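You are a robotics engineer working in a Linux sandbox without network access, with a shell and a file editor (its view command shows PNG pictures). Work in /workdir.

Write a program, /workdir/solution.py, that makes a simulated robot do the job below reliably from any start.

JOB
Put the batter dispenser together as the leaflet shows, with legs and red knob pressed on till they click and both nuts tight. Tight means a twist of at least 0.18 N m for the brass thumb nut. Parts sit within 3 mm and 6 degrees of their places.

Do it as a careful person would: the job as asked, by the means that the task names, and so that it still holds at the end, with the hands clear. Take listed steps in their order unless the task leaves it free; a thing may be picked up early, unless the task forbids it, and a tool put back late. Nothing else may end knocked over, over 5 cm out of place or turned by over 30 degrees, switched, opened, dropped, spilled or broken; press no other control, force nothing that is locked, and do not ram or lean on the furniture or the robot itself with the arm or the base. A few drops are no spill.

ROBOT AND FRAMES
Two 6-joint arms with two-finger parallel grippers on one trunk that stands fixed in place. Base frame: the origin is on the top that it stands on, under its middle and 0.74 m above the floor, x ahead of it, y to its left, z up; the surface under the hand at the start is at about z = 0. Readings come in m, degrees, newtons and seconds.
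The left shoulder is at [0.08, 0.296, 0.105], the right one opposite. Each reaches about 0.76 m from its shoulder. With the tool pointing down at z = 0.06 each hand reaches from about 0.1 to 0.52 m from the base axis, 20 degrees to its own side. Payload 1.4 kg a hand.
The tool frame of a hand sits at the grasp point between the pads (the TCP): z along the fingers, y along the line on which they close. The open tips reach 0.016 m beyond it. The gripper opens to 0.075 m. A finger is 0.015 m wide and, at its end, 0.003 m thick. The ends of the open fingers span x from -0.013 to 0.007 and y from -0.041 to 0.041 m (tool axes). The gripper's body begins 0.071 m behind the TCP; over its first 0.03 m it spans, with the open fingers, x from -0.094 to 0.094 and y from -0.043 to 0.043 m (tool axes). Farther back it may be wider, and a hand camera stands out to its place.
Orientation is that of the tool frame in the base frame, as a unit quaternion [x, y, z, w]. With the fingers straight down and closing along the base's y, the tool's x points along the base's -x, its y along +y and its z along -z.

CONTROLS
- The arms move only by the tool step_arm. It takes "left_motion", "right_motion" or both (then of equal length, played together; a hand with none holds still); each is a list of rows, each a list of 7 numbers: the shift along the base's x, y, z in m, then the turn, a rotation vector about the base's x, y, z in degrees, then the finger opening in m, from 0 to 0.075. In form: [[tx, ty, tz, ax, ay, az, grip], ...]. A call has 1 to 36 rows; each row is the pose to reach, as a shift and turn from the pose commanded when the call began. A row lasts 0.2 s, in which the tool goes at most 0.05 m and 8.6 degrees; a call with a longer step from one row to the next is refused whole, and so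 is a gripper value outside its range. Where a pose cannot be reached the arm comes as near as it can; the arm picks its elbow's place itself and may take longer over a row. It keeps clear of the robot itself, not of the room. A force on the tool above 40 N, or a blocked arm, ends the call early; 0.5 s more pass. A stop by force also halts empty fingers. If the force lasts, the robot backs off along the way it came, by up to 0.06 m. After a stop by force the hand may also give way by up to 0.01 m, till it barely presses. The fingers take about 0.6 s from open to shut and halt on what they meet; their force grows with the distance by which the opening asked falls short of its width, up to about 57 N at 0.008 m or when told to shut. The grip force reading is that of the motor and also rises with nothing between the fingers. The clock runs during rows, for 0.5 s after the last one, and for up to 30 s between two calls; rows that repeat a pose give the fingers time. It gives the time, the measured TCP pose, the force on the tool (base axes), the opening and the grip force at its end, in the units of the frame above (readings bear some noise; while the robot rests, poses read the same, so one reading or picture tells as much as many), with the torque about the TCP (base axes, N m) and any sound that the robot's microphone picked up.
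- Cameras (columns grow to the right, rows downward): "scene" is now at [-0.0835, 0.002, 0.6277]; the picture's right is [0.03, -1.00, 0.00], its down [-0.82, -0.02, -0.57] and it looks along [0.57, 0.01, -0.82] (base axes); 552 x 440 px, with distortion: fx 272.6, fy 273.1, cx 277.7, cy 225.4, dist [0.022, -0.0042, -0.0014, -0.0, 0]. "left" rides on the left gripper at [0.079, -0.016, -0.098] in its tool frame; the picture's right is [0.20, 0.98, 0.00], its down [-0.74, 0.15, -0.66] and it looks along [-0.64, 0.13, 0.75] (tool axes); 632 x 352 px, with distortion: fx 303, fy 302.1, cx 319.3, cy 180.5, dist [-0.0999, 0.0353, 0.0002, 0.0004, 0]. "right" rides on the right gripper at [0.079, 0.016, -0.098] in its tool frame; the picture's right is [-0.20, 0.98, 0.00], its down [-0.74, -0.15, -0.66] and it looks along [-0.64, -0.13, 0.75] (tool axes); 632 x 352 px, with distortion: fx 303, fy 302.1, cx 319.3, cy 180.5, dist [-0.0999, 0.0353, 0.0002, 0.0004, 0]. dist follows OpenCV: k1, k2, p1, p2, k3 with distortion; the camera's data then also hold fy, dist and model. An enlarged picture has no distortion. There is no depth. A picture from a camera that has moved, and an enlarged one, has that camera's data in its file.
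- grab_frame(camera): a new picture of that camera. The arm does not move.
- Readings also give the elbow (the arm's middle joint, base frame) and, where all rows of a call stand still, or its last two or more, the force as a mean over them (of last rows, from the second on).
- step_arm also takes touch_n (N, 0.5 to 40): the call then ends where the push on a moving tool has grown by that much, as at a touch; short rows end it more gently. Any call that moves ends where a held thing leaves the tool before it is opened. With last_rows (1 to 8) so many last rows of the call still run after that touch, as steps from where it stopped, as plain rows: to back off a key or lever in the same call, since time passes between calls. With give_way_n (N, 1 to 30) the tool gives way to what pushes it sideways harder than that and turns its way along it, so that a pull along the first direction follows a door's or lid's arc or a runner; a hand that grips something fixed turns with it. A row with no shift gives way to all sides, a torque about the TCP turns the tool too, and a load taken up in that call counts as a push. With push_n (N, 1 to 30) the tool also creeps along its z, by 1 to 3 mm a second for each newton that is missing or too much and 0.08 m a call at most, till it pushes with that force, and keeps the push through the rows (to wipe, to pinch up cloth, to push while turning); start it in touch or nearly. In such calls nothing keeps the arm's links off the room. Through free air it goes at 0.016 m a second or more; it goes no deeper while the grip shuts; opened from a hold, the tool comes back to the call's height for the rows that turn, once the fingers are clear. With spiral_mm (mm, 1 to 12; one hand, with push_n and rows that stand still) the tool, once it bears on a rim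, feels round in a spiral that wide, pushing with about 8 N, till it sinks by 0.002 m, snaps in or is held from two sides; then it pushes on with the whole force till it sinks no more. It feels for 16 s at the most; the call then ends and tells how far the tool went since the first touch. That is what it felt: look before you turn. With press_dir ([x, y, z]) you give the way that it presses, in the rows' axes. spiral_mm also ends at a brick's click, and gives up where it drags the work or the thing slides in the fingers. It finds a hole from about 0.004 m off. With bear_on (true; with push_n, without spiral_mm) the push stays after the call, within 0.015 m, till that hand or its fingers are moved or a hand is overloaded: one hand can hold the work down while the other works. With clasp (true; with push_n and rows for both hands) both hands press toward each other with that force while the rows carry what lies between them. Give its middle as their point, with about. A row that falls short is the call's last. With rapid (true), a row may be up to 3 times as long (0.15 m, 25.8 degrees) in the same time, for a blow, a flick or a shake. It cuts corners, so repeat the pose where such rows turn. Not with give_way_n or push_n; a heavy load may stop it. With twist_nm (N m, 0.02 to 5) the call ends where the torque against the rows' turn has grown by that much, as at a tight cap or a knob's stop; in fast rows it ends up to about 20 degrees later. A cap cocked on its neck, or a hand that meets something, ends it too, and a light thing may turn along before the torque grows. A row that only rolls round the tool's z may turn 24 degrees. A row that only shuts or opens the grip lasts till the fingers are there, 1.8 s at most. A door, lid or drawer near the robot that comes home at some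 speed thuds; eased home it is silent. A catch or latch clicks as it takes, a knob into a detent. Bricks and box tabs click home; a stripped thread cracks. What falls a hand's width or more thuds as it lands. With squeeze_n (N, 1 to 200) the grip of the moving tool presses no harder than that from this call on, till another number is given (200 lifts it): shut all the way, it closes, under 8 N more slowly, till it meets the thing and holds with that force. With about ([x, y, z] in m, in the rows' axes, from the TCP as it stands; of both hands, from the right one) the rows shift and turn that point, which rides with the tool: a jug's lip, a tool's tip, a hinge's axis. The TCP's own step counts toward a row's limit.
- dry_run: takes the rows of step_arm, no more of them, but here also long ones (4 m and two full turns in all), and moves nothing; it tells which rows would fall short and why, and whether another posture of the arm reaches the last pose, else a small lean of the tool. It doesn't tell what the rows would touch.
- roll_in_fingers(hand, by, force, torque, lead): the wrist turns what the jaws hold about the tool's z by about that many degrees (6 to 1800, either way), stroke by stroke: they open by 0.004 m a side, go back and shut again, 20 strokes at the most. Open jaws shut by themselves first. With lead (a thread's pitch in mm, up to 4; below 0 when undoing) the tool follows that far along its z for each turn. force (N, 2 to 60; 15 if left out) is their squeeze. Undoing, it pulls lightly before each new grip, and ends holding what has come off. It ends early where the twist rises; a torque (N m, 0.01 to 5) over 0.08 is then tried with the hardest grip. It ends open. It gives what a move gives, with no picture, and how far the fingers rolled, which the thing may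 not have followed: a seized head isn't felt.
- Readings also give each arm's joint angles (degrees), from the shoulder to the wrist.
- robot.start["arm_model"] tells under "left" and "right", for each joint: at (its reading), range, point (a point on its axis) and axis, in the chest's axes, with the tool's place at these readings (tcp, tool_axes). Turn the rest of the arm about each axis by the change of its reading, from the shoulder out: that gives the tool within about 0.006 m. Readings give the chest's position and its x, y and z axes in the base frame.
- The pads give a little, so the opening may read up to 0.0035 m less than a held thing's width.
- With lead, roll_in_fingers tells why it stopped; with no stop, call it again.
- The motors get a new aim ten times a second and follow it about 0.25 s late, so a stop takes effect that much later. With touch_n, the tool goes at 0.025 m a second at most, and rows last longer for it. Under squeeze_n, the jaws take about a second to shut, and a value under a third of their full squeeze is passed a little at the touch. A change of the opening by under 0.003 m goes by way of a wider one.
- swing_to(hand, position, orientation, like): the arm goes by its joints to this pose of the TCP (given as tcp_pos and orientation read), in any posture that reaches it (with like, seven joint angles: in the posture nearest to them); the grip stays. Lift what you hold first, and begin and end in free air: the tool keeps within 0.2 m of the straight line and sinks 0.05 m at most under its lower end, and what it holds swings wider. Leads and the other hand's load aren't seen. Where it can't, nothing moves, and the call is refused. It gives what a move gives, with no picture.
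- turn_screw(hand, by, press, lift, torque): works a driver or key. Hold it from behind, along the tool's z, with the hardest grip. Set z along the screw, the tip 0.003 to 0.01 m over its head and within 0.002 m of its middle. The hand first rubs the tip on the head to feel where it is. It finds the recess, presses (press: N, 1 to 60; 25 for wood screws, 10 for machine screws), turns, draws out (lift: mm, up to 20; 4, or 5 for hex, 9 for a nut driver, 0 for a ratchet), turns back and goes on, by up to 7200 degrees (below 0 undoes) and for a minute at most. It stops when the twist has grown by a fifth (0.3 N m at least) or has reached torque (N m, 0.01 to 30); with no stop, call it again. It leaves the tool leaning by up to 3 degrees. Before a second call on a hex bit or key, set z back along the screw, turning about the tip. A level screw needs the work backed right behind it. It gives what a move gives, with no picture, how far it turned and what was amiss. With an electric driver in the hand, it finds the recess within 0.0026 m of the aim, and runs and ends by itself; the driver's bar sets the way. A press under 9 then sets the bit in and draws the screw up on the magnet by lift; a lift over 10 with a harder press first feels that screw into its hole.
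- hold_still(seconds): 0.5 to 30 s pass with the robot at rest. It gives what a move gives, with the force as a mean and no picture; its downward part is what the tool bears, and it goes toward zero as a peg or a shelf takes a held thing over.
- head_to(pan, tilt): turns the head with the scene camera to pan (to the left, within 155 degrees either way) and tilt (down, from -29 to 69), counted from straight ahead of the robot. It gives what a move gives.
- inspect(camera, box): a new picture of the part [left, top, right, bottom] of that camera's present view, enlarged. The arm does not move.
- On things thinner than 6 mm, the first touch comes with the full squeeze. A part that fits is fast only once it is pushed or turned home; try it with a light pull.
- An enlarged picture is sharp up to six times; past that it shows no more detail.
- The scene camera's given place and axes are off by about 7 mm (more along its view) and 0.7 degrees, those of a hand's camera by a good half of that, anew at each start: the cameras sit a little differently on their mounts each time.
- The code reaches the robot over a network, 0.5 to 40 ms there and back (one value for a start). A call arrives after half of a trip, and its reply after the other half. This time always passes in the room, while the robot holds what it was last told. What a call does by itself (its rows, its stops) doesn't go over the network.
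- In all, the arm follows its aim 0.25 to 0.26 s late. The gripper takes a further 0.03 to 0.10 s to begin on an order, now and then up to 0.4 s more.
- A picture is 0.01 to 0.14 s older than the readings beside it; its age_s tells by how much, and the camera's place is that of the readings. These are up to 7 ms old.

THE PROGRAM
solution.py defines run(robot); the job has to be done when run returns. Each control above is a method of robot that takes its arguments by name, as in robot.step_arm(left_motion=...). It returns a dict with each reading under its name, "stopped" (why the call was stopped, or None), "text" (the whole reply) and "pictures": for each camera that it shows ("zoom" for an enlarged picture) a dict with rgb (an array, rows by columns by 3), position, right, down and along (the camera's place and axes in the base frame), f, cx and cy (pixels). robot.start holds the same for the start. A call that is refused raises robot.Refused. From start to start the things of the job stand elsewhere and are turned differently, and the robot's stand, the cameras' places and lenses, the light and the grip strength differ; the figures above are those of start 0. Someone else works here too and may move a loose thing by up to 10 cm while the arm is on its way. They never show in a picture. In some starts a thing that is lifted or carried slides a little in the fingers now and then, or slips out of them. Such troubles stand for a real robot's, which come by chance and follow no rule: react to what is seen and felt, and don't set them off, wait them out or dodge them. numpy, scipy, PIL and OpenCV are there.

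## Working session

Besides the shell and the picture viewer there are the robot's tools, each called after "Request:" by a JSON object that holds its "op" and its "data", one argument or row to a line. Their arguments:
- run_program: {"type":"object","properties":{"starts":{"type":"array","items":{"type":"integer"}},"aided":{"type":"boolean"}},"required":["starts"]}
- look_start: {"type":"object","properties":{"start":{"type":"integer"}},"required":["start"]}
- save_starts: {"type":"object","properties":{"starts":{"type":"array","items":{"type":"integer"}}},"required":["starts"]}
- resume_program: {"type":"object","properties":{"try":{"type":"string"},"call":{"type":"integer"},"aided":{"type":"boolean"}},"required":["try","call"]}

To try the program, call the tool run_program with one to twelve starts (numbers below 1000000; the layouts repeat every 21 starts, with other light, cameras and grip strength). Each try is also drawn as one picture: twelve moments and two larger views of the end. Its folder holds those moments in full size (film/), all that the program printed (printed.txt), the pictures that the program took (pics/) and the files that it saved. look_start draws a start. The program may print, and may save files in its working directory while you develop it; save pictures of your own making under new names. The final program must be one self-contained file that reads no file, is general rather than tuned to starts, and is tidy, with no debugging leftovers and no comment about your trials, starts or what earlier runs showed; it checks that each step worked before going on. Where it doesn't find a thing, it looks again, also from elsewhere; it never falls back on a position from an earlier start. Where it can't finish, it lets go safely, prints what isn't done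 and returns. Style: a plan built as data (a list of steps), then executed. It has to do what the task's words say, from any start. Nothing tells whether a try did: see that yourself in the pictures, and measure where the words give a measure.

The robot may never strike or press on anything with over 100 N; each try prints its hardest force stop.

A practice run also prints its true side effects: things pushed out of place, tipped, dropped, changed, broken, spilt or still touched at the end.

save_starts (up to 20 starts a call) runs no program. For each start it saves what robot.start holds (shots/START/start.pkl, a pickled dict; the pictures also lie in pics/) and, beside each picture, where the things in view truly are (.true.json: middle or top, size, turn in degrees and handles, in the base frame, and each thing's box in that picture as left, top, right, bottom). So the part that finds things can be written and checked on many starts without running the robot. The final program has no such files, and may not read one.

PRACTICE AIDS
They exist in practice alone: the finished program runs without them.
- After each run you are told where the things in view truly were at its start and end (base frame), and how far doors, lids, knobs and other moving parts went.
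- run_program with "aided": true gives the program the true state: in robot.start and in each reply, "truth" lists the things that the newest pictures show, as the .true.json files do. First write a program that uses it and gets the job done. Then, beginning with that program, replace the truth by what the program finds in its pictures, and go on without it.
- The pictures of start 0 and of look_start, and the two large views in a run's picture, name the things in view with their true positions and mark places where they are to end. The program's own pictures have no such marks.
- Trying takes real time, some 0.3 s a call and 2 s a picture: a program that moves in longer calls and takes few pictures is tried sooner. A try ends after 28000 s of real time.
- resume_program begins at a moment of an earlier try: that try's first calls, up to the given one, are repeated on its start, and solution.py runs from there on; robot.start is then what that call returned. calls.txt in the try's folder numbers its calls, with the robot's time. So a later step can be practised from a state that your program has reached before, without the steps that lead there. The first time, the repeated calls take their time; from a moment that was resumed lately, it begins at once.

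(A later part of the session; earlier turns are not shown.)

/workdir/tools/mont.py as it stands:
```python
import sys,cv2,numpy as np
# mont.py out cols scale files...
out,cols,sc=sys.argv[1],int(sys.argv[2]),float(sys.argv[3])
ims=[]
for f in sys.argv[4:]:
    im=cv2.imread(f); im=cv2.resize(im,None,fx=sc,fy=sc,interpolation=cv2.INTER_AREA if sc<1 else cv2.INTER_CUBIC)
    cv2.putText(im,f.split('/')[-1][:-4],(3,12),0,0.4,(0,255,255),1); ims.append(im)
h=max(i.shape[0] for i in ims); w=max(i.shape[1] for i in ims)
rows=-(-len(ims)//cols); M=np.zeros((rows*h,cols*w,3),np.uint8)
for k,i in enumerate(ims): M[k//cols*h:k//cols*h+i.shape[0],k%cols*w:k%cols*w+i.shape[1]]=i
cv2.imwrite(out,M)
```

View /workdir/v/a.png

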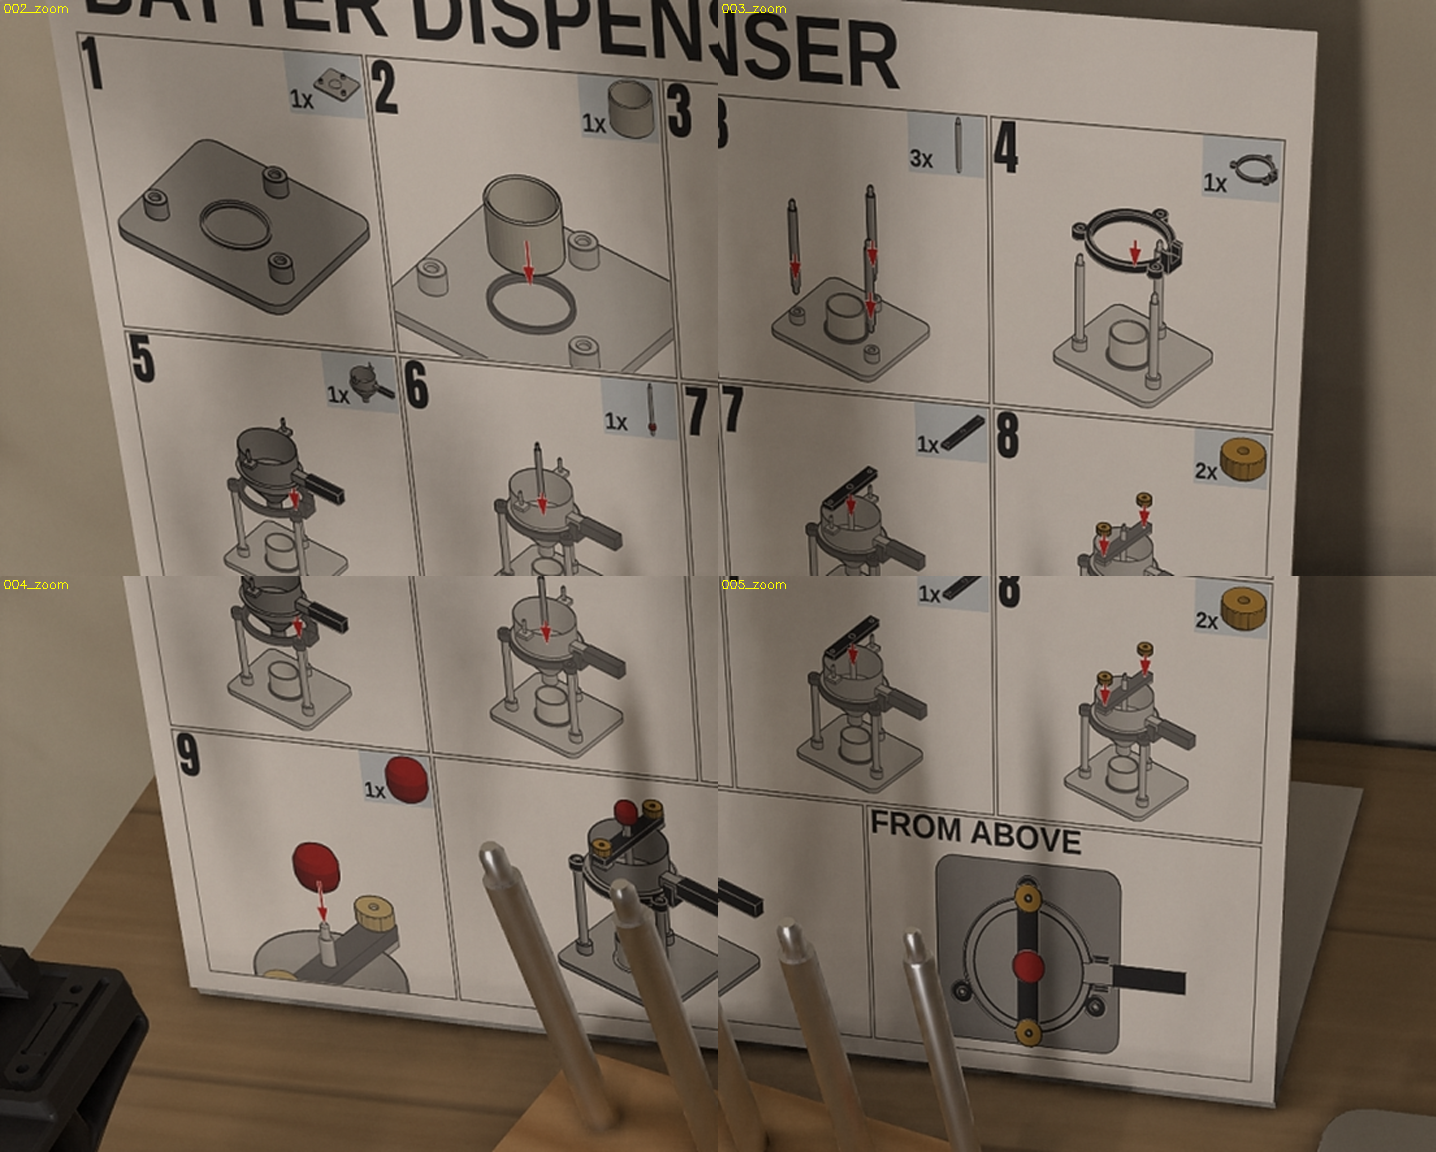

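View /workdir/v/b.png

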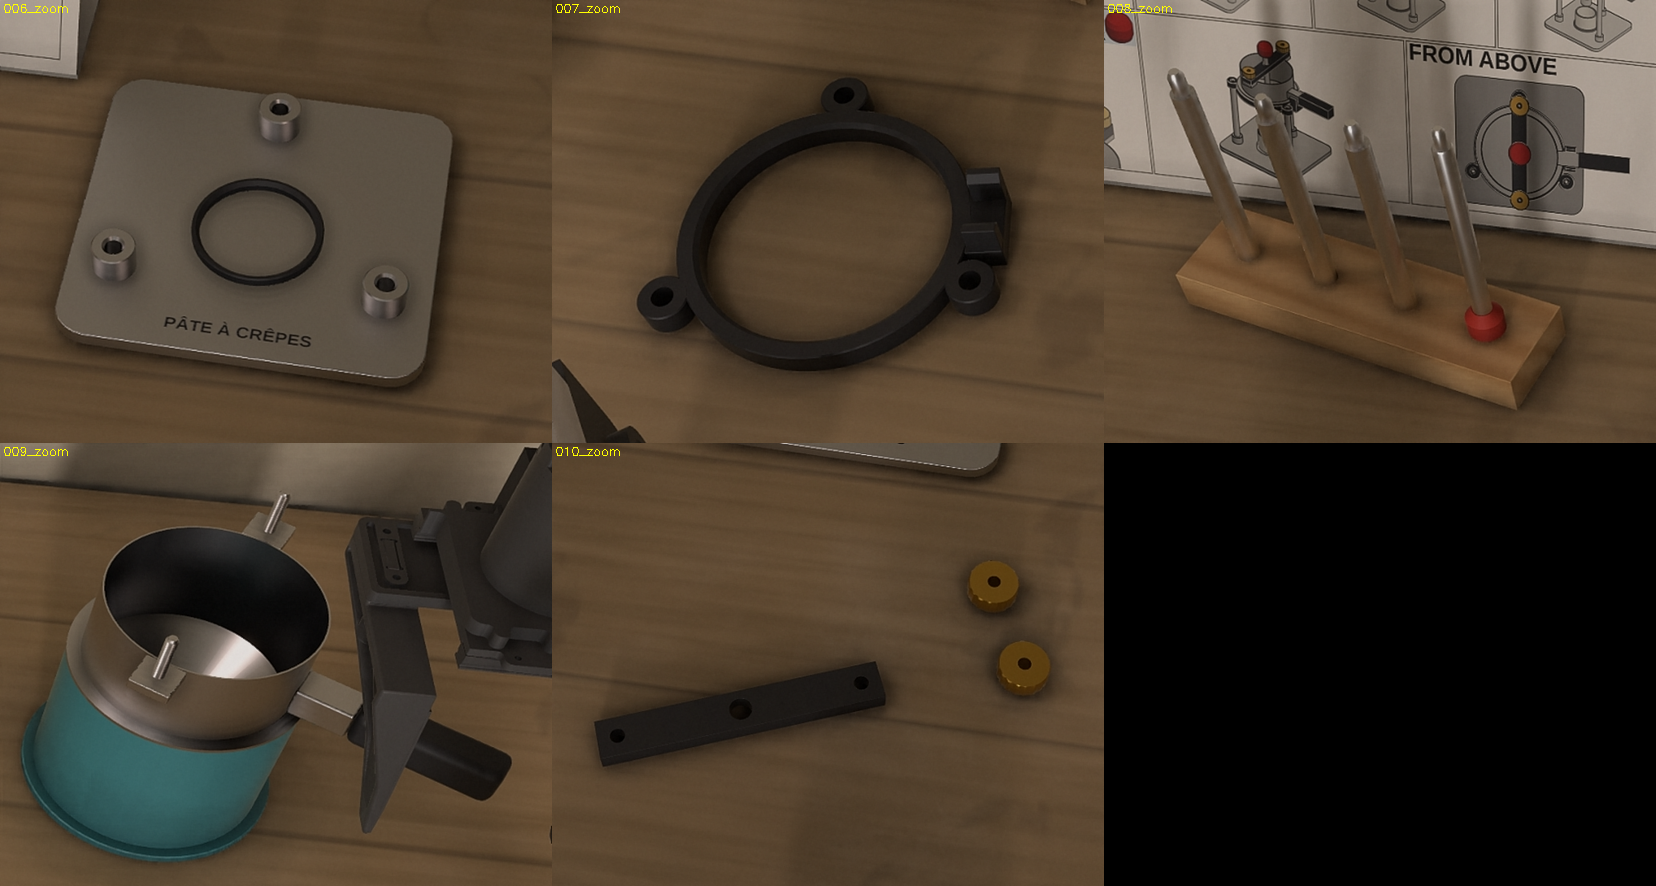

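```bash
cd /workdir && cat > solution.py <<'E'
import numpy as np, time, os
def run(robot):
    print(os.getcwd(), os.listdir('.'))
    def show(n,r,t0):
        print('==',n,round(time.time()-t0,2),list(r.get('pictures',{}).keys()),[k for k in r.keys()]); print(r['text'])
    t=time.time(); r=robot.dry_run(left_motion=[[0,0,0.02*i,0,0,0,0.07] for i in range(1,8)]); show('dry',r,t)
    t=time.time(); r=robot.step_arm(left_motion=[[0,0,0.01*i,0,0,0,0.07] for i in range(1,4)]); show('step',r,t)
    t=time.time(); x=r['pictures']; print({k:v['rgb'].shape for k,v in x.items()}, time.time()-t)
    t=time.time(); r=robot.step_arm(left_motion=[[0,0,0.02*i,0,0,0,0.07] for i in range(1,8)]); show('step',r,t)
    t=time.time(); r=robot.step_arm(left_motion=[[0,0,-0.01*i,0,0,0,0.07] for i in range(1,4)]); show('step',r,t)
    t=time.time(); r=robot.hold_still(seconds=0.5); show('hold',r,t)
    t=time.time(); r=robot.grab_frame(camera='left'); show('grab',r,t)
    t=time.time(); r=robot.inspect(camera='left',box=[200,100,400,211]); show('insp',r,t)
    t=time.time(); r=robot.head_to(pan=0,tilt=60); show('head',r,t)
    t=time.time(); r=robot.swing_to(hand='right',position=[0.35,-0.3,0.25],orientation=[0,0.924,0,0.383]); show('swing',r,t)
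    t=time.time(); r=robot.step_arm(right_motion=[[0,0,0,0,0,0,0.0]]); show('step',r,t)
    t=time.time(); r=robot.step_arm(right_motion=[[0,0,0,0,0,0,0.075]]); show('step',r,t)
E
```

```text
(no output)
```

Request:
{"op": "run_program", "data": {
  "starts": [1]
}}

```text
start 1: the program ran to its end; ended at 9 s after 11 calls; force stops 0; side effects: none; picture: runs/004_start1/film.png
truly, at the start (base frame, m): dispenser base middle [0.432, 0.051, 0.012], turned -91.0 degrees; drip cup middle [0.332, 0.498, 0.018], turned 8.0 degrees; carrier ring middle [0.262, 0.302, 0.014], turned -78.0 degrees; batter funnel middle [0.497, -0.238, 0.07], turned -118.0 degrees; valve plunger middle [0.43, 0.247, 0.078], turned -103.0 degrees; guide bar middle [0.189, 0.08, 0.005], turned 112.0 degrees; dispenser leg middle [0.463, 0.387, 0.075], turned -103.0 degrees; dispenser leg middle [0.452, 0.34, 0.075], turned -103.0 degrees; dispenser leg middle [0.441, 0.293, 0.075], turned -103.0 degrees; brass thumb nut middle [0.233, -0.055, 0.007], turned 86.0 degrees; brass thumb nut middle [0.278, -0.036, 0.007], turned 91.0 degrees; funnel rest middle [0.518, -0.199, 0.038], turned -108.0 degrees; drying block middle [0.447, 0.317, 0.011], turned -103.0 degrees; dispenser leaflet middle [0.616, 0.366, 0.133], turned -91.0 degrees
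truly, at the end (base frame, m): dispenser base middle [0.432, 0.051, 0.012], turned -91.0 degrees; drip cup middle [0.332, 0.498, 0.018], turned 8.0 degrees; carrier ring middle [0.262, 0.302, 0.014], turned -78.0 degrees; batter funnel middle [0.497, -0.238, 0.07], turned -118.0 degrees; valve plunger middle [0.43, 0.247, 0.078], turned -103.0 degrees; guide bar middle [0.189, 0.08, 0.005], turned 112.0 degrees; dispenser leg middle [0.463, 0.387, 0.075], turned -103.0 degrees; dispenser leg middle [0.452, 0.34, 0.075], turned -103.0 degrees; dispenser leg middle [0.441, 0.293, 0.075], turned -103.0 degrees; brass thumb nut middle [0.233, -0.055, 0.007], turned 86.0 degrees; brass thumb nut middle [0.278, -0.036, 0.007], turned 91.0 degrees; red plunger knob middle [0.161, -0.356, 0.013], turned 16.0 degrees; funnel rest middle [0.518, -0.199, 0.038], turned -108.0 degrees; drying block middle [0.447, 0.317, 0.011], turned -103.0 degrees; dispenser leaflet middle [0.616, 0.366, 0.133], turned -91.0 degrees
', 'right_ft_torque', 'right_gripper_width', 'right_grasp_force', 'right_joint angles', 'right_elbow', "right joints allow a turn about the tool's z of", 'chest position', 'chest axes', 'head pan, tilt', 'pictures']
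time_s: 7.7
left_tcp_pos: [0.2455, 0.4859, 0.1489]
left_orientation: [-0.001, 1.0, 0.003, -0.003]
left_wrist_force: [2.1, 0.7, 0.6]
left_mean force: [1.0, 1.02, 0.62]
left_ft_torque: [-0.01, 0.03, 0.02]
left_gripper_width: 0.07
left_grasp_force: 0.0
left_joint angles: [-38.8, 5.3, 0.0, 93.7, 81.0, 90.4, -38.7]
left_elbow: [0.0941, 0.3281, 0.368]
right_tcp_pos: [0.3503, -0.2997, 0.249]
right_orientation: [0.0, 0.924, 0.001, 0.381]
right_wrist_force: [-0.2, 2.0, -1.9]
right_mean force: [-0.33, 0.57, -1.13]
right_ft_torque: [0.01, -0.03, 0.01]
right_gripper_width: 0.0
right_grasp_force: 38.6
right_joint angles: [0.0, -22.1, 0.0, 102.3, 55.0, 89.9, 0.0]
right_elbow: [-0.0189, -0.2998, 0.35]
right joints allow a turn about the tool's z of: [120.0, -120.0]
chest position: [-0.0, -0.0, 0.105]
chest axes: [[1.0, 0.0, 0.0], [0.0, 1.0, 0.0], [0.0, 0.0, 1.0]]
head pan, tilt: [0.0, 60.1]
== step 1.59 [] ['stopped', 'text', 'time_s', 'left_tcp_pos', 'left_orientation', 'left_wrist_force', 'left_mean force', 'left_ft_torque', 'left_gripper_width', 'left_grasp_force', 'left_joint angles', 'left_elbow', 'right_tcp_pos', 'right_orientation', 'right_wrist_force', 'right_mean force', 'right_ft_torque', 'right_gripper_width', 'right_grasp_force', 'right_joint angles', 'right_elbow', "right joints allow a turn about the tool's z of", 'chest position', 'chest axes', 'head pan, tilt', 'pictures']
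time_s: 9.0
left_tcp_pos: [0.2455, 0.4859, 0.1489]
left_orientation: [-0.001, 1.0, 0.003, -0.003]
left_wrist_force: [0.5, 1.4, 0.8]
left_mean force: [1.27, 1.0, 0.68]
left_ft_torque: [0.0, 0.01, -0.02]
left_gripper_width: 0.07
left_grasp_force: 0.0
left_joint angles: [-38.8, 5.3, 0.0, 93.7, 81.0, 90.4, -38.7]
left_elbow: [0.0941, 0.3281, 0.368]
right_tcp_pos: [0.3503, -0.2996, 0.249]
right_orientation: [0.0, 0.924, 0.001, 0.381]
right_wrist_force: [-1.3, 0.4, -1.5]
right_mean force: [-0.73, 0.17, -1.4]
right_ft_torque: [0.02, 0.0, 0.03]
right_gripper_width: 0.0751
right_grasp_force: 0.1
right_joint angles: [0.0, -22.1, 0.0, 102.3, 55.0, 89.9, 0.0]
right_elbow: [-0.0189, -0.2998, 0.35]
right joints allow a turn about the tool's z of: [120.0, -120.0]
chest position: [-0.0, -0.0, 0.105]
chest axes: [[1.0, 0.0, 0.0], [0.0, 1.0, 0.0], [0.0, 0.0, 1.0]]
head pan, tilt: [0.0, 60.1]
```

```bash
cd /workdir; d=$(ls -d runs/* | tail -1); grep -v -E "^(chest|head|right_elbow|left_elbow)" $d/printed.txt | cut -c1-600 | head -150; ls $d/pics; cat $d/calls.txt
```

```text
/workdir/runs/004_start1 ['.link', 'solution.py', 'printed.txt', 'pics']
== dry 0.27 [] ['stopped', 'text', 'left hand would fall short', 'pictures']
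left hand would fall short: row 3, 4, 5, 6, 7 (row 3: joint 4 at its end (1 is at the shoulder); short by 0.004 m and 0.0 degrees; no clear posture reaches the last pose from here; it does with the tool turned by [21.0, -21.0, 0.0] degrees about the base axes)
== step 1.75 [] ['stopped', 'text', 'time_s', 'left_tcp_pos', 'left_orientation', 'left_wrist_force', 'left_ft_torque', 'left_gripper_width', 'left_grasp_force', 'left_joint angles', 'left_elbow', 'right_tcp_pos', 'right_orientation', 'right_wrist_force', 'right_ft_torque', 'right_gripper_width', 'right_grasp_force', 'right_joint angles', 'right_elbow', "left joints allow a turn about the tool's z of", 'chest position', 'chest axes', 'head pan, tilt', 'pictures']
time_s: 1.1
left_tcp_pos: [0.2459, 0.4867, 0.1527]
left_orientation: [-0.001, 1.0, 0.005, 0.001]
left_wrist_force: [-1.2, -1.3, -2.1]
left_ft_torque: [0.04, -0.02, 0.02]
left_gripper_width: 0.07
left_grasp_force: 0.0
left_joint angles: [-38.8, 5.0, 0.0, 93.1, 81.4, 90.4, -38.8]
right_tcp_pos: [0.399, -0.2965, 0.1189]
right_orientation: [0.0, 1.0, 0.003, -0.013]
right_wrist_force: [-0.4, 0.8, -0.5]
right_ft_torque: [0.03, 0.01, -0.02]
right_gripper_width: 0.0751
right_grasp_force: 0.0
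right_joint angles: [0.4, 26.5, 0.0, 73.5, 81.6, 89.7, 0.4]
left joints allow a turn about the tool's z of: [80.0, -170.0]
{} 1.6689300537109375e-06
== step 1.1 [] ['stopped', 'text', 'time_s', 'left_tcp_pos', 'left_orientation', 'left_wrist_force', 'left_ft_torque', 'left_gripper_width', 'left_grasp_force', 'left_joint angles', 'left_elbow', 'left hand out of reach, approached as far as the arm can', 'right_tcp_pos', 'right_orientation', 'right_wrist_force', 'right_ft_torque', 'right_gripper_width', 'right_grasp_force', 'right_joint angles', 'right_elbow', "left joints allow a turn about the tool's z of", 'chest position', 'chest axes', 'head pan, tilt', 'pictures']
time_s: 2.1
left_tcp_pos: [0.2459, 0.4858, 0.1795]
left_orientation: [0.0, 1.0, 0.006, 0.002]
left_wrist_force: [-1.0, 0.0, -2.2]
left_ft_torque: [0.03, -0.02, -0.01]
left_gripper_width: 0.07
left_grasp_force: 0.1
left_joint angles: [-38.7, 5.8, 0.0, 86.0, 87.7, 90.4, -38.7]
left hand out of reach, approached as far as the arm can: row 2 (row 2: joint 4 at its end (1 is at the shoulder); short by 0.014 m and 0.0 degrees)
right_tcp_pos: [0.399, -0.2965, 0.1189]
right_orientation: [0.0, 1.0, 0.003, -0.013]
right_wrist_force: [-0.1, -0.5, -0.3]
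right_ft_torque: [0.01, 0.03, 0.01]
right_gripper_width: 0.0751
right_grasp_force: 0.0
right_joint angles: [0.4, 26.5, 0.0, 73.5, 81.6, 89.7, 0.4]
left joints allow a turn about the tool's z of: [80.0, -170.0]
== step 1.75 [] ['stopped', 'text', 'time_s', 'left_tcp_pos', 'left_orientation', 'left_wrist_force', 'left_ft_torque', 'left_gripper_width', 'left_grasp_force', 'left_joint angles', 'left_elbow', 'right_tcp_pos', 'right_orientation', 'right_wrist_force', 'right_ft_torque', 'right_gripper_width', 'right_grasp_force', 'right_joint angles', 'right_elbow', "left joints allow a turn about the tool's z of", 'chest position', 'chest axes', 'head pan, tilt', 'pictures']
time_s: 3.2
left_tcp_pos: [0.2457, 0.4861, 0.1497]
left_orientation: [-0.001, 1.0, 0.004, -0.002]
left_wrist_force: [1.1, 2.3, 1.6]
left_ft_torque: [-0.03, 0.06, 0.04]
left_gripper_width: 0.07
left_grasp_force: 0.1
left_joint angles: [-38.8, 5.3, 0.0, 93.5, 81.2, 90.4, -38.7]
right_tcp_pos: [0.399, -0.2965, 0.1189]
right_orientation: [0.0, 1.0, 0.003, -0.013]
right_wrist_force: [-0.7, 0.5, 0.6]
right_ft_torque: [-0.04, -0.01, 0.03]
right_gripper_width: 0.0751
right_grasp_force: 0.0
right_joint angles: [0.4, 26.5, 0.0, 73.5, 81.6, 89.7, 0.4]
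left joints allow a turn about the tool's z of: [80.0, -170.0]
== hold 1.42 [] ['stopped', 'text', 'time_s', 'left_tcp_pos', 'left_orientation', 'left_wrist_force', 'left_mean force', 'left_ft_torque', 'left_gripper_width', 'left_grasp_force', 'left_joint angles', 'left_elbow', 'right_tcp_pos', 'right_orientation', 'right_wrist_force', 'right_mean force', 'right_ft_torque', 'right_gripper_width', 'right_grasp_force', 'right_joint angles', 'right_elbow', 'chest position', 'chest axes', 'head pan, tilt', 'pictures']
time_s: 4.2
left_tcp_pos: [0.2456, 0.4859, 0.1489]
left_orientation: [-0.001, 1.0, 0.003, -0.003]
left_wrist_force: [1.3, 1.1, 1.6]
left_mean force: [2.0, 1.49, 1.15]
left_ft_torque: [-0.01, 0.01, 0.01]
left_gripper_width: 0.07
left_grasp_force: 0.0
left_joint angles: [-38.8, 5.3, 0.0, 93.7, 81.0, 90.4, -38.7]
right_tcp_pos: [0.399, -0.2966, 0.1189]
right_orientation: [0.0, 1.0, 0.003, -0.013]
right_wrist_force: [-0.6, 0.3, 0.8]
right_mean force: [-0.23, 0.13, 0.18]
right_ft_torque: [0.01, -0.02, -0.03]
right_gripper_width: 0.0751
right_grasp_force: 0.0
right_joint angles: [0.4, 26.5, 0.0, 73.5, 81.6, 89.7, 0.4]
== grab 0.82 ['left'] ['stopped', 'text', 'taken', 'pictures']
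taken
== insp 0.75 ['zoom'] ['stopped', 'text', '3.09 times; it has an f, cx and cy of its own', 'pictures']
3.09 times; it has an f, cx and cy of its own
== head 1.36 [] ['stopped', 'text', 'time_s', 'left_tcp_pos', 'left_orientation', 'left_wrist_force', 'left_ft_torque', 'left_gripper_width', 'left_grasp_force', 'left_joint angles', 'left_elbow', 'right_tcp_pos', 'right_orientation', 'right_wrist_force', 'right_ft_torque', 'right_gripper_width', 'right_grasp_force', 'right_joint angles', 'right_elbow', 'chest position', 'chest axes', 'head pan, tilt', 'pictures']
time_s: 5.3
left_tcp_pos: [0.2456, 0.4859, 0.1489]
left_orientation: [-0.001, 1.0, 0.003, -0.003]
left_wrist_force: [1.9, 0.0, 0.6]
left_ft_torque: [-0.02, 0.0, -0.04]
left_gripper_width: 0.07
left_grasp_force: 0.1
left_joint angles: [-38.8, 5.3, 0.0, 93.7, 81.0, 90.4, -38.7]
right_tcp_pos: [0.399, -0.2966, 0.1189]
right_orientation: [0.0, 1.0, 0.003, -0.013]
right_wrist_force: [-0.1, 0.0, -0.5]
right_ft_torque: [-0.03, -0.03, 0.0]
right_gripper_width: 0.0751
right_grasp_force: 0.0
right_joint angles: [0.4, 26.5, 0.0, 73.5, 81.6, 89.7, 0.4]
== swing 1.8 [] ['stopped', 'text', 'time_s', 'left_tcp_pos', 'left_orientation', 'left_wrist_force', 'left_ft_torque', 'left_gripper_width', 'left_grasp_force', 'left_joint angles', 'left_elbow', 'right_tcp_pos', 'right_orientation', 'right_wrist_force', 'right_ft_torque', 'right_gripper_width', 'right_grasp_force', 'right_joint angles', 'right_elbow', 'chest position', 'chest axes', 'head pan, tilt', 'pictures']
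time_s: 6.6
left_tcp_pos: [0.2455, 0.4859, 0.1489]
left_orientation: [-0.001, 1.0, 0.003, -0.003]
left_wrist_force: [1.9, 0.7, 0.9]
left_ft_torque: [0.05, 0.01, -0.01]
left_gripper_width: 0.07
left_grasp_force: 0.2
left_joint angles: [-38.8, 5.3, 0.0, 93.7, 81.0, 90.4, -38.7]
right_tcp_pos: [0.3503, -0.3, 0.2498]
right_orientation: [0.0, 0.925, 0.0, 0.38]
right_wrist_force: [0.8, 1.7, -2.9]
right_ft_torque: [-0.01, -0.04, -0.12]
right_gripper_width: 0.0751
right_grasp_force: 0.1
right_joint angles: [0.0, -21.9, 0.0, 101.9, 55.3, 90.0, 0.1]
== step 1.24 [] ['stopped', 'text', 'time_s', 'left_tcp_pos', 'left_orientation', 'left_wrist_force', 'left_mean force', 'left_ft_torque', 'left_gripper_width', 'left_grasp_force', 'left_joint angles', 'left_elbow', 'right_tcp_pos', 'right_orientation', 'right_wrist_force', 'right_mean force', 'right_ft_torque', 'right_gripper_width', 'right_grasp_force', 'right_joint angles', 'right_elbow', "right joints allow a turn about the tool's z of", 'chest position', 'chest axes', 'head pan, tilt', 'pictures']
time_s: 7.7
left_tcp_pos: [0.2455, 0.4859, 0.1489]
left_orientation: [-0.001, 1.0, 0.003, -0.003]
left_wrist_force: [2.1, 0.7, 0.6]
left_mean force: [1.0, 1.02, 0.62]
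left_ft_torque: [-0.01, 0.03, 0.02]
left_gripper_width: 0.07
left_grasp_force: 0.0
left_joint angles: [-38.8, 5.3, 0.0, 93.7, 81.0, 90.4, -38.7]
right_tcp_pos: [0.3503, -0.2997, 0.249]
right_orientation: [0.0, 0.924, 0.001, 0.381]
right_wrist_force: [-0.2, 2.0, -1.9]
right_mean force: [-0.33, 0.57, -1.13]
right_ft_torque: [0.01, -0.03, 0.01]
right_gripper_width: 0.0
right_grasp_force: 38.6
right_joint angles: [0.0, -22.1, 0.0, 102.3, 55.0, 89.9, 0.0]
right joints allow a turn about the tool's z of: [120.0, -120.0]
== step 1.59 [] ['stopped', 'text', 'time_s', 'left_tcp_pos', 'left_orientation', 'left_wrist_force', 'left_mean force', 'left_ft_torque', 'left_gripper_width', 'left_grasp_force', 'left_joint angles', 'left_elbow', 'right_tcp_pos', 'right_orientation', 'right_wrist_force', 'right_mean force', 'right_ft_torque', 'right_gripper_width', 'right_grasp_force', 'right_joint angles', 'right_elbow', "right joints allow a turn about the tool's z of", 'chest position', 'chest axes', 'head pan, tilt', 'pictures']
time_s: 9.0
left_tcp_pos: [0.2455, 0.4859, 0.1489]
left_orientation: [-0.001, 1.0, 0.003, -0.003]
left_wrist_force: [0.5, 1.4, 0.8]
left_mean force: [1.27, 1.0, 0.68]
left_ft_torque: [0.0, 0.01, -0.02]
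left_gripper_width: 0.07
left_grasp_force: 0.0
left_joint angles: [-38.8, 5.3, 0.0, 93.7, 81.0, 90.4, -38.7]
right_tcp_pos: [0.3503, -0.2996, 0.249]
right_orientation: [0.0, 0.924, 0.001, 0.381]
right_wrist_force: [-1.3, 0.4, -1.5]
right_mean force: [-0.73, 0.17, -1.4]
right_ft_torque: [0.02, 0.0, 0.03]
right_gripper_width: 0.0751
right_grasp_force: 0.1
right_joint angles: [0.0, -22.1, 0.0, 102.3, 55.0, 89.9, 0.0]
right joints allow a turn about the tool's z of: [120.0, -120.0]
000_left.json
000_left.png
000_right.json
000_right.png
000_scene.json
000_scene.png
006_left.json
006_left.png
007_zoom.json
007_zoom.png
1 0.0 s dry_run
2 1.1 s step_arm
3 2.1 s step_arm
4 3.2 s step_arm
5 4.2 s hold_still
6 4.2 s grab_frame
7 4.2 s inspect
8 5.3 s head_to
9 6.6 s swing_to
10 7.7 s step_arm
11 9.0 s step_arm
```

```bash
cd /workdir && python3 - <<'E'
import json,glob,pickle,collections,numpy as np
S=collections.defaultdict(set)
for s in sorted(glob.glob('/workdir/shots/*'),key=lambda x:int(x.split('/')[-1])):
    for x in json.load(open(s+'/pics/000_scene.true.json'))['things']: S[x['name']].add((tuple(x['size']),tuple(x['foot_top_z']),x['tilt']))
    d=pickle.load(open(s+'/start.pkl','rb'))
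    m=d['arm_model']['left']; P=np.array(m['point']); A=np.array(m['axis']); T=np.array(m['tool_axes']); tcp=np.array(m['tcp'])
    # wrist centre
    a,b=A[5],A[6]; M=np.array([a,-b]).T; t=np.linalg.lstsq(M,P[6]-P[5],rcond=None)[0]; W=P[5]+t[0]*a
    print(s.split('/')[-1],P[0],d['arm_model']['right']['point'][0],d['chest position'],'L',np.round([np.linalg.norm(P[3]-P[1]),np.linalg.norm(P[4]-P[3]),np.linalg.norm(W-P[4])],4),np.round(T@(tcp-W),4),d['pictures']['left']['f'],d['pictures']['right']['f'],d['pictures']['left']['rgb'].shape,d['head pan, tilt'],d['left_tcp_pos'],d['right_tcp_pos'])
for k,v in S.items(): print(k,v)
E
python3 tools/mont.py v/a.png 4 0.8 $(for i in 0 2 3 4 5 6 7 8 9 10 11 12 14 15 16 17 18 19; do cp shots/$i/pics/000_scene.png /tmp/s$i.png; echo /tmp/s$i.png; done)
```

```text
0 [ 0.06    0.3    -0.0409] [0.06, -0.3, -0.0409] [0.0002, 0.0001, 0.1049] L [0.264  0.2523 0.074 ] [0.044  0.     0.1663] 303.0 303.0 (352, 632, 3) [1.5, 55.2] [0.3884, 0.2207, 0.1299] [0.3986, -0.2964, 0.1192]
1 [ 0.06    0.3    -0.0409] [0.06, -0.3, -0.0409] [-0.0, -0.0, 0.105] L [0.264  0.2522 0.074 ] [0.044  0.     0.1663] 303.0 303.0 (352, 632, 3) [8.8, 57.7] [0.2462, 0.4869, 0.1239] [0.3989, -0.2967, 0.1189]
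2 [ 0.06    0.3    -0.0409] [0.06, -0.3, -0.0409] [-0.0, -0.0001, 0.105] L [0.2641 0.2523 0.074 ] [ 0.044  -0.      0.1663] 303.0 303.0 (352, 632, 3) [22.6, 59.8] [0.2097, 0.6177, 0.1116] [0.3978, -0.2961, 0.1195]
3 [ 0.06    0.3    -0.0409] [0.06, -0.3, -0.0409] [0.0002, -0.0001, 0.1049] L [0.264  0.2523 0.0739] [0.0439 0.     0.1663] 303.0 303.0 (352, 632, 3) [-16.4, 60.8] [0.3985, 0.2962, 0.111] [0.3989, -0.2961, 0.1175]
4 [ 0.06    0.3    -0.0409] [0.06, -0.3, -0.0409] [-0.0001, 0.0, 0.105] L [0.264  0.2523 0.074 ] [0.044  0.     0.1663] 303.0 303.0 (352, 632, 3) [9.4, 59.6] [0.253, 0.482, 0.112] [0.3992, -0.2962, 0.1192]
5 [ 0.06    0.3    -0.0409] [0.06, -0.3, -0.0409] [-0.0, -0.0001, 0.1049] L [0.2641 0.2522 0.0741] [0.044  0.     0.1663] 303.0 303.0 (352, 632, 3) [7.6, 57.0] [0.2384, 0.498, 0.1118] [0.3981, -0.2968, 0.1192]
6 [ 0.06    0.3    -0.0409] [0.06, -0.3, -0.0409] [-0.0001, -0.0001, 0.1048] L [0.264  0.2522 0.0739] [0.044  0.     0.1663] 303.0 303.0 (352, 632, 3) [9.6, 59.5] [0.3968, 0.2965, 0.1124] [0.3982, -0.2967, 0.1192]
7 [ 0.06    0.3    -0.0409] [0.06, -0.3, -0.0409] [-0.0, -0.0001, 0.1051] L [0.264  0.2522 0.0739] [4.390e-02 1.000e-04 1.664e-01] 303.0 303.0 (352, 632, 3) [9.4, 57.2] [0.3978, 0.2963, 0.1178] [0.3955, -0.2964, 0.1263]
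8 [ 0.06    0.3    -0.0409] [0.06, -0.3, -0.0409] [-0.0, -0.0, 0.105] L [0.2641 0.2522 0.0741] [0.044  0.     0.1663] 303.0 303.0 (352, 632, 3) [19.5, 61.7] [0.2252, 0.5036, 0.1364] [0.3992, -0.2965, 0.1175]
9 [ 0.06    0.3    -0.0409] [0.06, -0.3, -0.0409] [0.0, -0.0001, 0.1048] L [0.264  0.2523 0.074 ] [0.0439 0.     0.1664] 303.0 303.0 (352, 632, 3) [2.7, 50.3] [0.399, 0.2963, 0.1123] [0.3983, -0.2966, 0.1188]
10 [ 0.06    0.3    -0.0409] [0.06, -0.3, -0.0409] [0.0001, -0.0001, 0.105] L [0.2641 0.2522 0.0741] [ 0.044  -0.      0.1663] 303.0 303.0 (352, 632, 3) [-2.2, 58.4] [0.3977, 0.2964, 0.1486] [0.3895, -0.2211, 0.131]
11 [ 0.06    0.3    -0.0409] [0.06, -0.3, -0.0409] [0.0, 0.0001, 0.1049] L [0.264  0.2523 0.0741] [ 0.044  -0.      0.1662] 303.0 303.0 (352, 632, 3) [-3.1, 52.6] [0.3971, 0.2966, 0.1125] [0.3985, -0.2961, 0.1193]
12 [ 0.06    0.3    -0.0409] [0.06, -0.3, -0.0409] [0.0001, 0.0, 0.105] L [0.2641 0.2522 0.074 ] [ 0.044  -0.      0.1663] 303.0 303.0 (352, 632, 3) [7.5, 51.9] [0.3988, 0.2979, 0.1013] [0.3982, -0.2968, 0.119]
14 [ 0.06    0.3    -0.0409] [0.06, -0.3, -0.0409] [-0.0, -0.0, 0.1051] L [0.2641 0.2522 0.074 ] [4.400e-02 1.000e-04 1.663e-01] 303.0 303.0 (352, 632, 3) [14.3, 51.5] [0.2292, 0.5037, 0.1115] [0.3994, -0.2964, 0.1191]
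15 [ 0.06    0.3    -0.0409] [0.06, -0.3, -0.0409] [0.0001, -0.0, 0.105] L [0.2641 0.2522 0.074 ] [4.400e-02 1.000e-04 1.663e-01] 303.0 303.0 (352, 632, 3) [-4.3, 51.9] [0.3979, 0.2964, 0.1264] [0.396, -0.2967, 0.1261]
16 [ 0.06    0.3    -0.0409] [0.06, -0.3, -0.0409] [-0.0, 0.0001, 0.1051] L [0.2641 0.2522 0.074 ] [0.044  0.     0.1663] 303.0 303.0 (352, 632, 3) [7.2, 48.9] [0.3965, 0.297, 0.1212] [0.3991, -0.2968, 0.1215]
17 [ 0.06    0.3    -0.0409] [0.06, -0.3, -0.0409] [0.0001, 0.0001, 0.105] L [0.264  0.2522 0.074 ] [0.0441 0.     0.1663] 303.0 303.0 (352, 632, 3) [-11.4, 64.9] [0.398, 0.2961, 0.1043] [0.4002, -0.2963, 0.1187]
18 [ 0.06    0.3    -0.0409] [0.06, -0.3, -0.0409] [-0.0001, 0.0, 0.1049] L [0.2641 0.2522 0.074 ] [0.0439 0.     0.1663] 303.0 303.0 (352, 632, 3) [5.6, 61.5] [0.2052, 0.521, 0.1103] [0.3987, -0.296, 0.1177]
19 [ 0.06    0.3    -0.0409] [0.06, -0.3, -0.0409] [0.0001, 0.0002, 0.105] L [0.2641 0.2522 0.074 ] [0.044  0.     0.1663] 303.0 303.0 (352, 632, 3) [7.9, 58.8] [0.2134, 0.5137, 0.1175] [0.3955, -0.297, 0.1248]
dispenser base {((0.172, 0.164, 0.024), (0.0, 0.024), 0)}
drip cup {((0.054, 0.054, 0.036), (0.0, 0.036), 0)}
carrier ring {((0.15, 0.143, 0.028), (0.0, 0.028), 0)}
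batter funnel {((0.207, 0.142, 0.134), (0.003, 0.137), 0)}
valve plunger {((0.02, 0.02, 0.148), (0.004, 0.152), 0)}
guide bar {((0.142, 0.02, 0.01), (0.0, 0.01), 0)}
dispenser leg {((0.012, 0.012, 0.13), (0.01, 0.141), 8), ((0.012, 0.012, 0.13), (0.01, 0.14), 0)}
brass thumb nut {((0.026, 0.026, 0.013), (0.0, 0.013), 0)}
red plunger knob {((0.03, 0.03, 0.025), (0.0, 0.025), 0)}
drying block {((0.2, 0.056, 0.022), (0.0, 0.022), 0)}
funnel rest {((0.128, 0.128, 0.075), (0.0, 0.075), 0)}
dispenser leaflet {((0.42, 0.193, 0.265), (0.0, 0.265), 0)}
```

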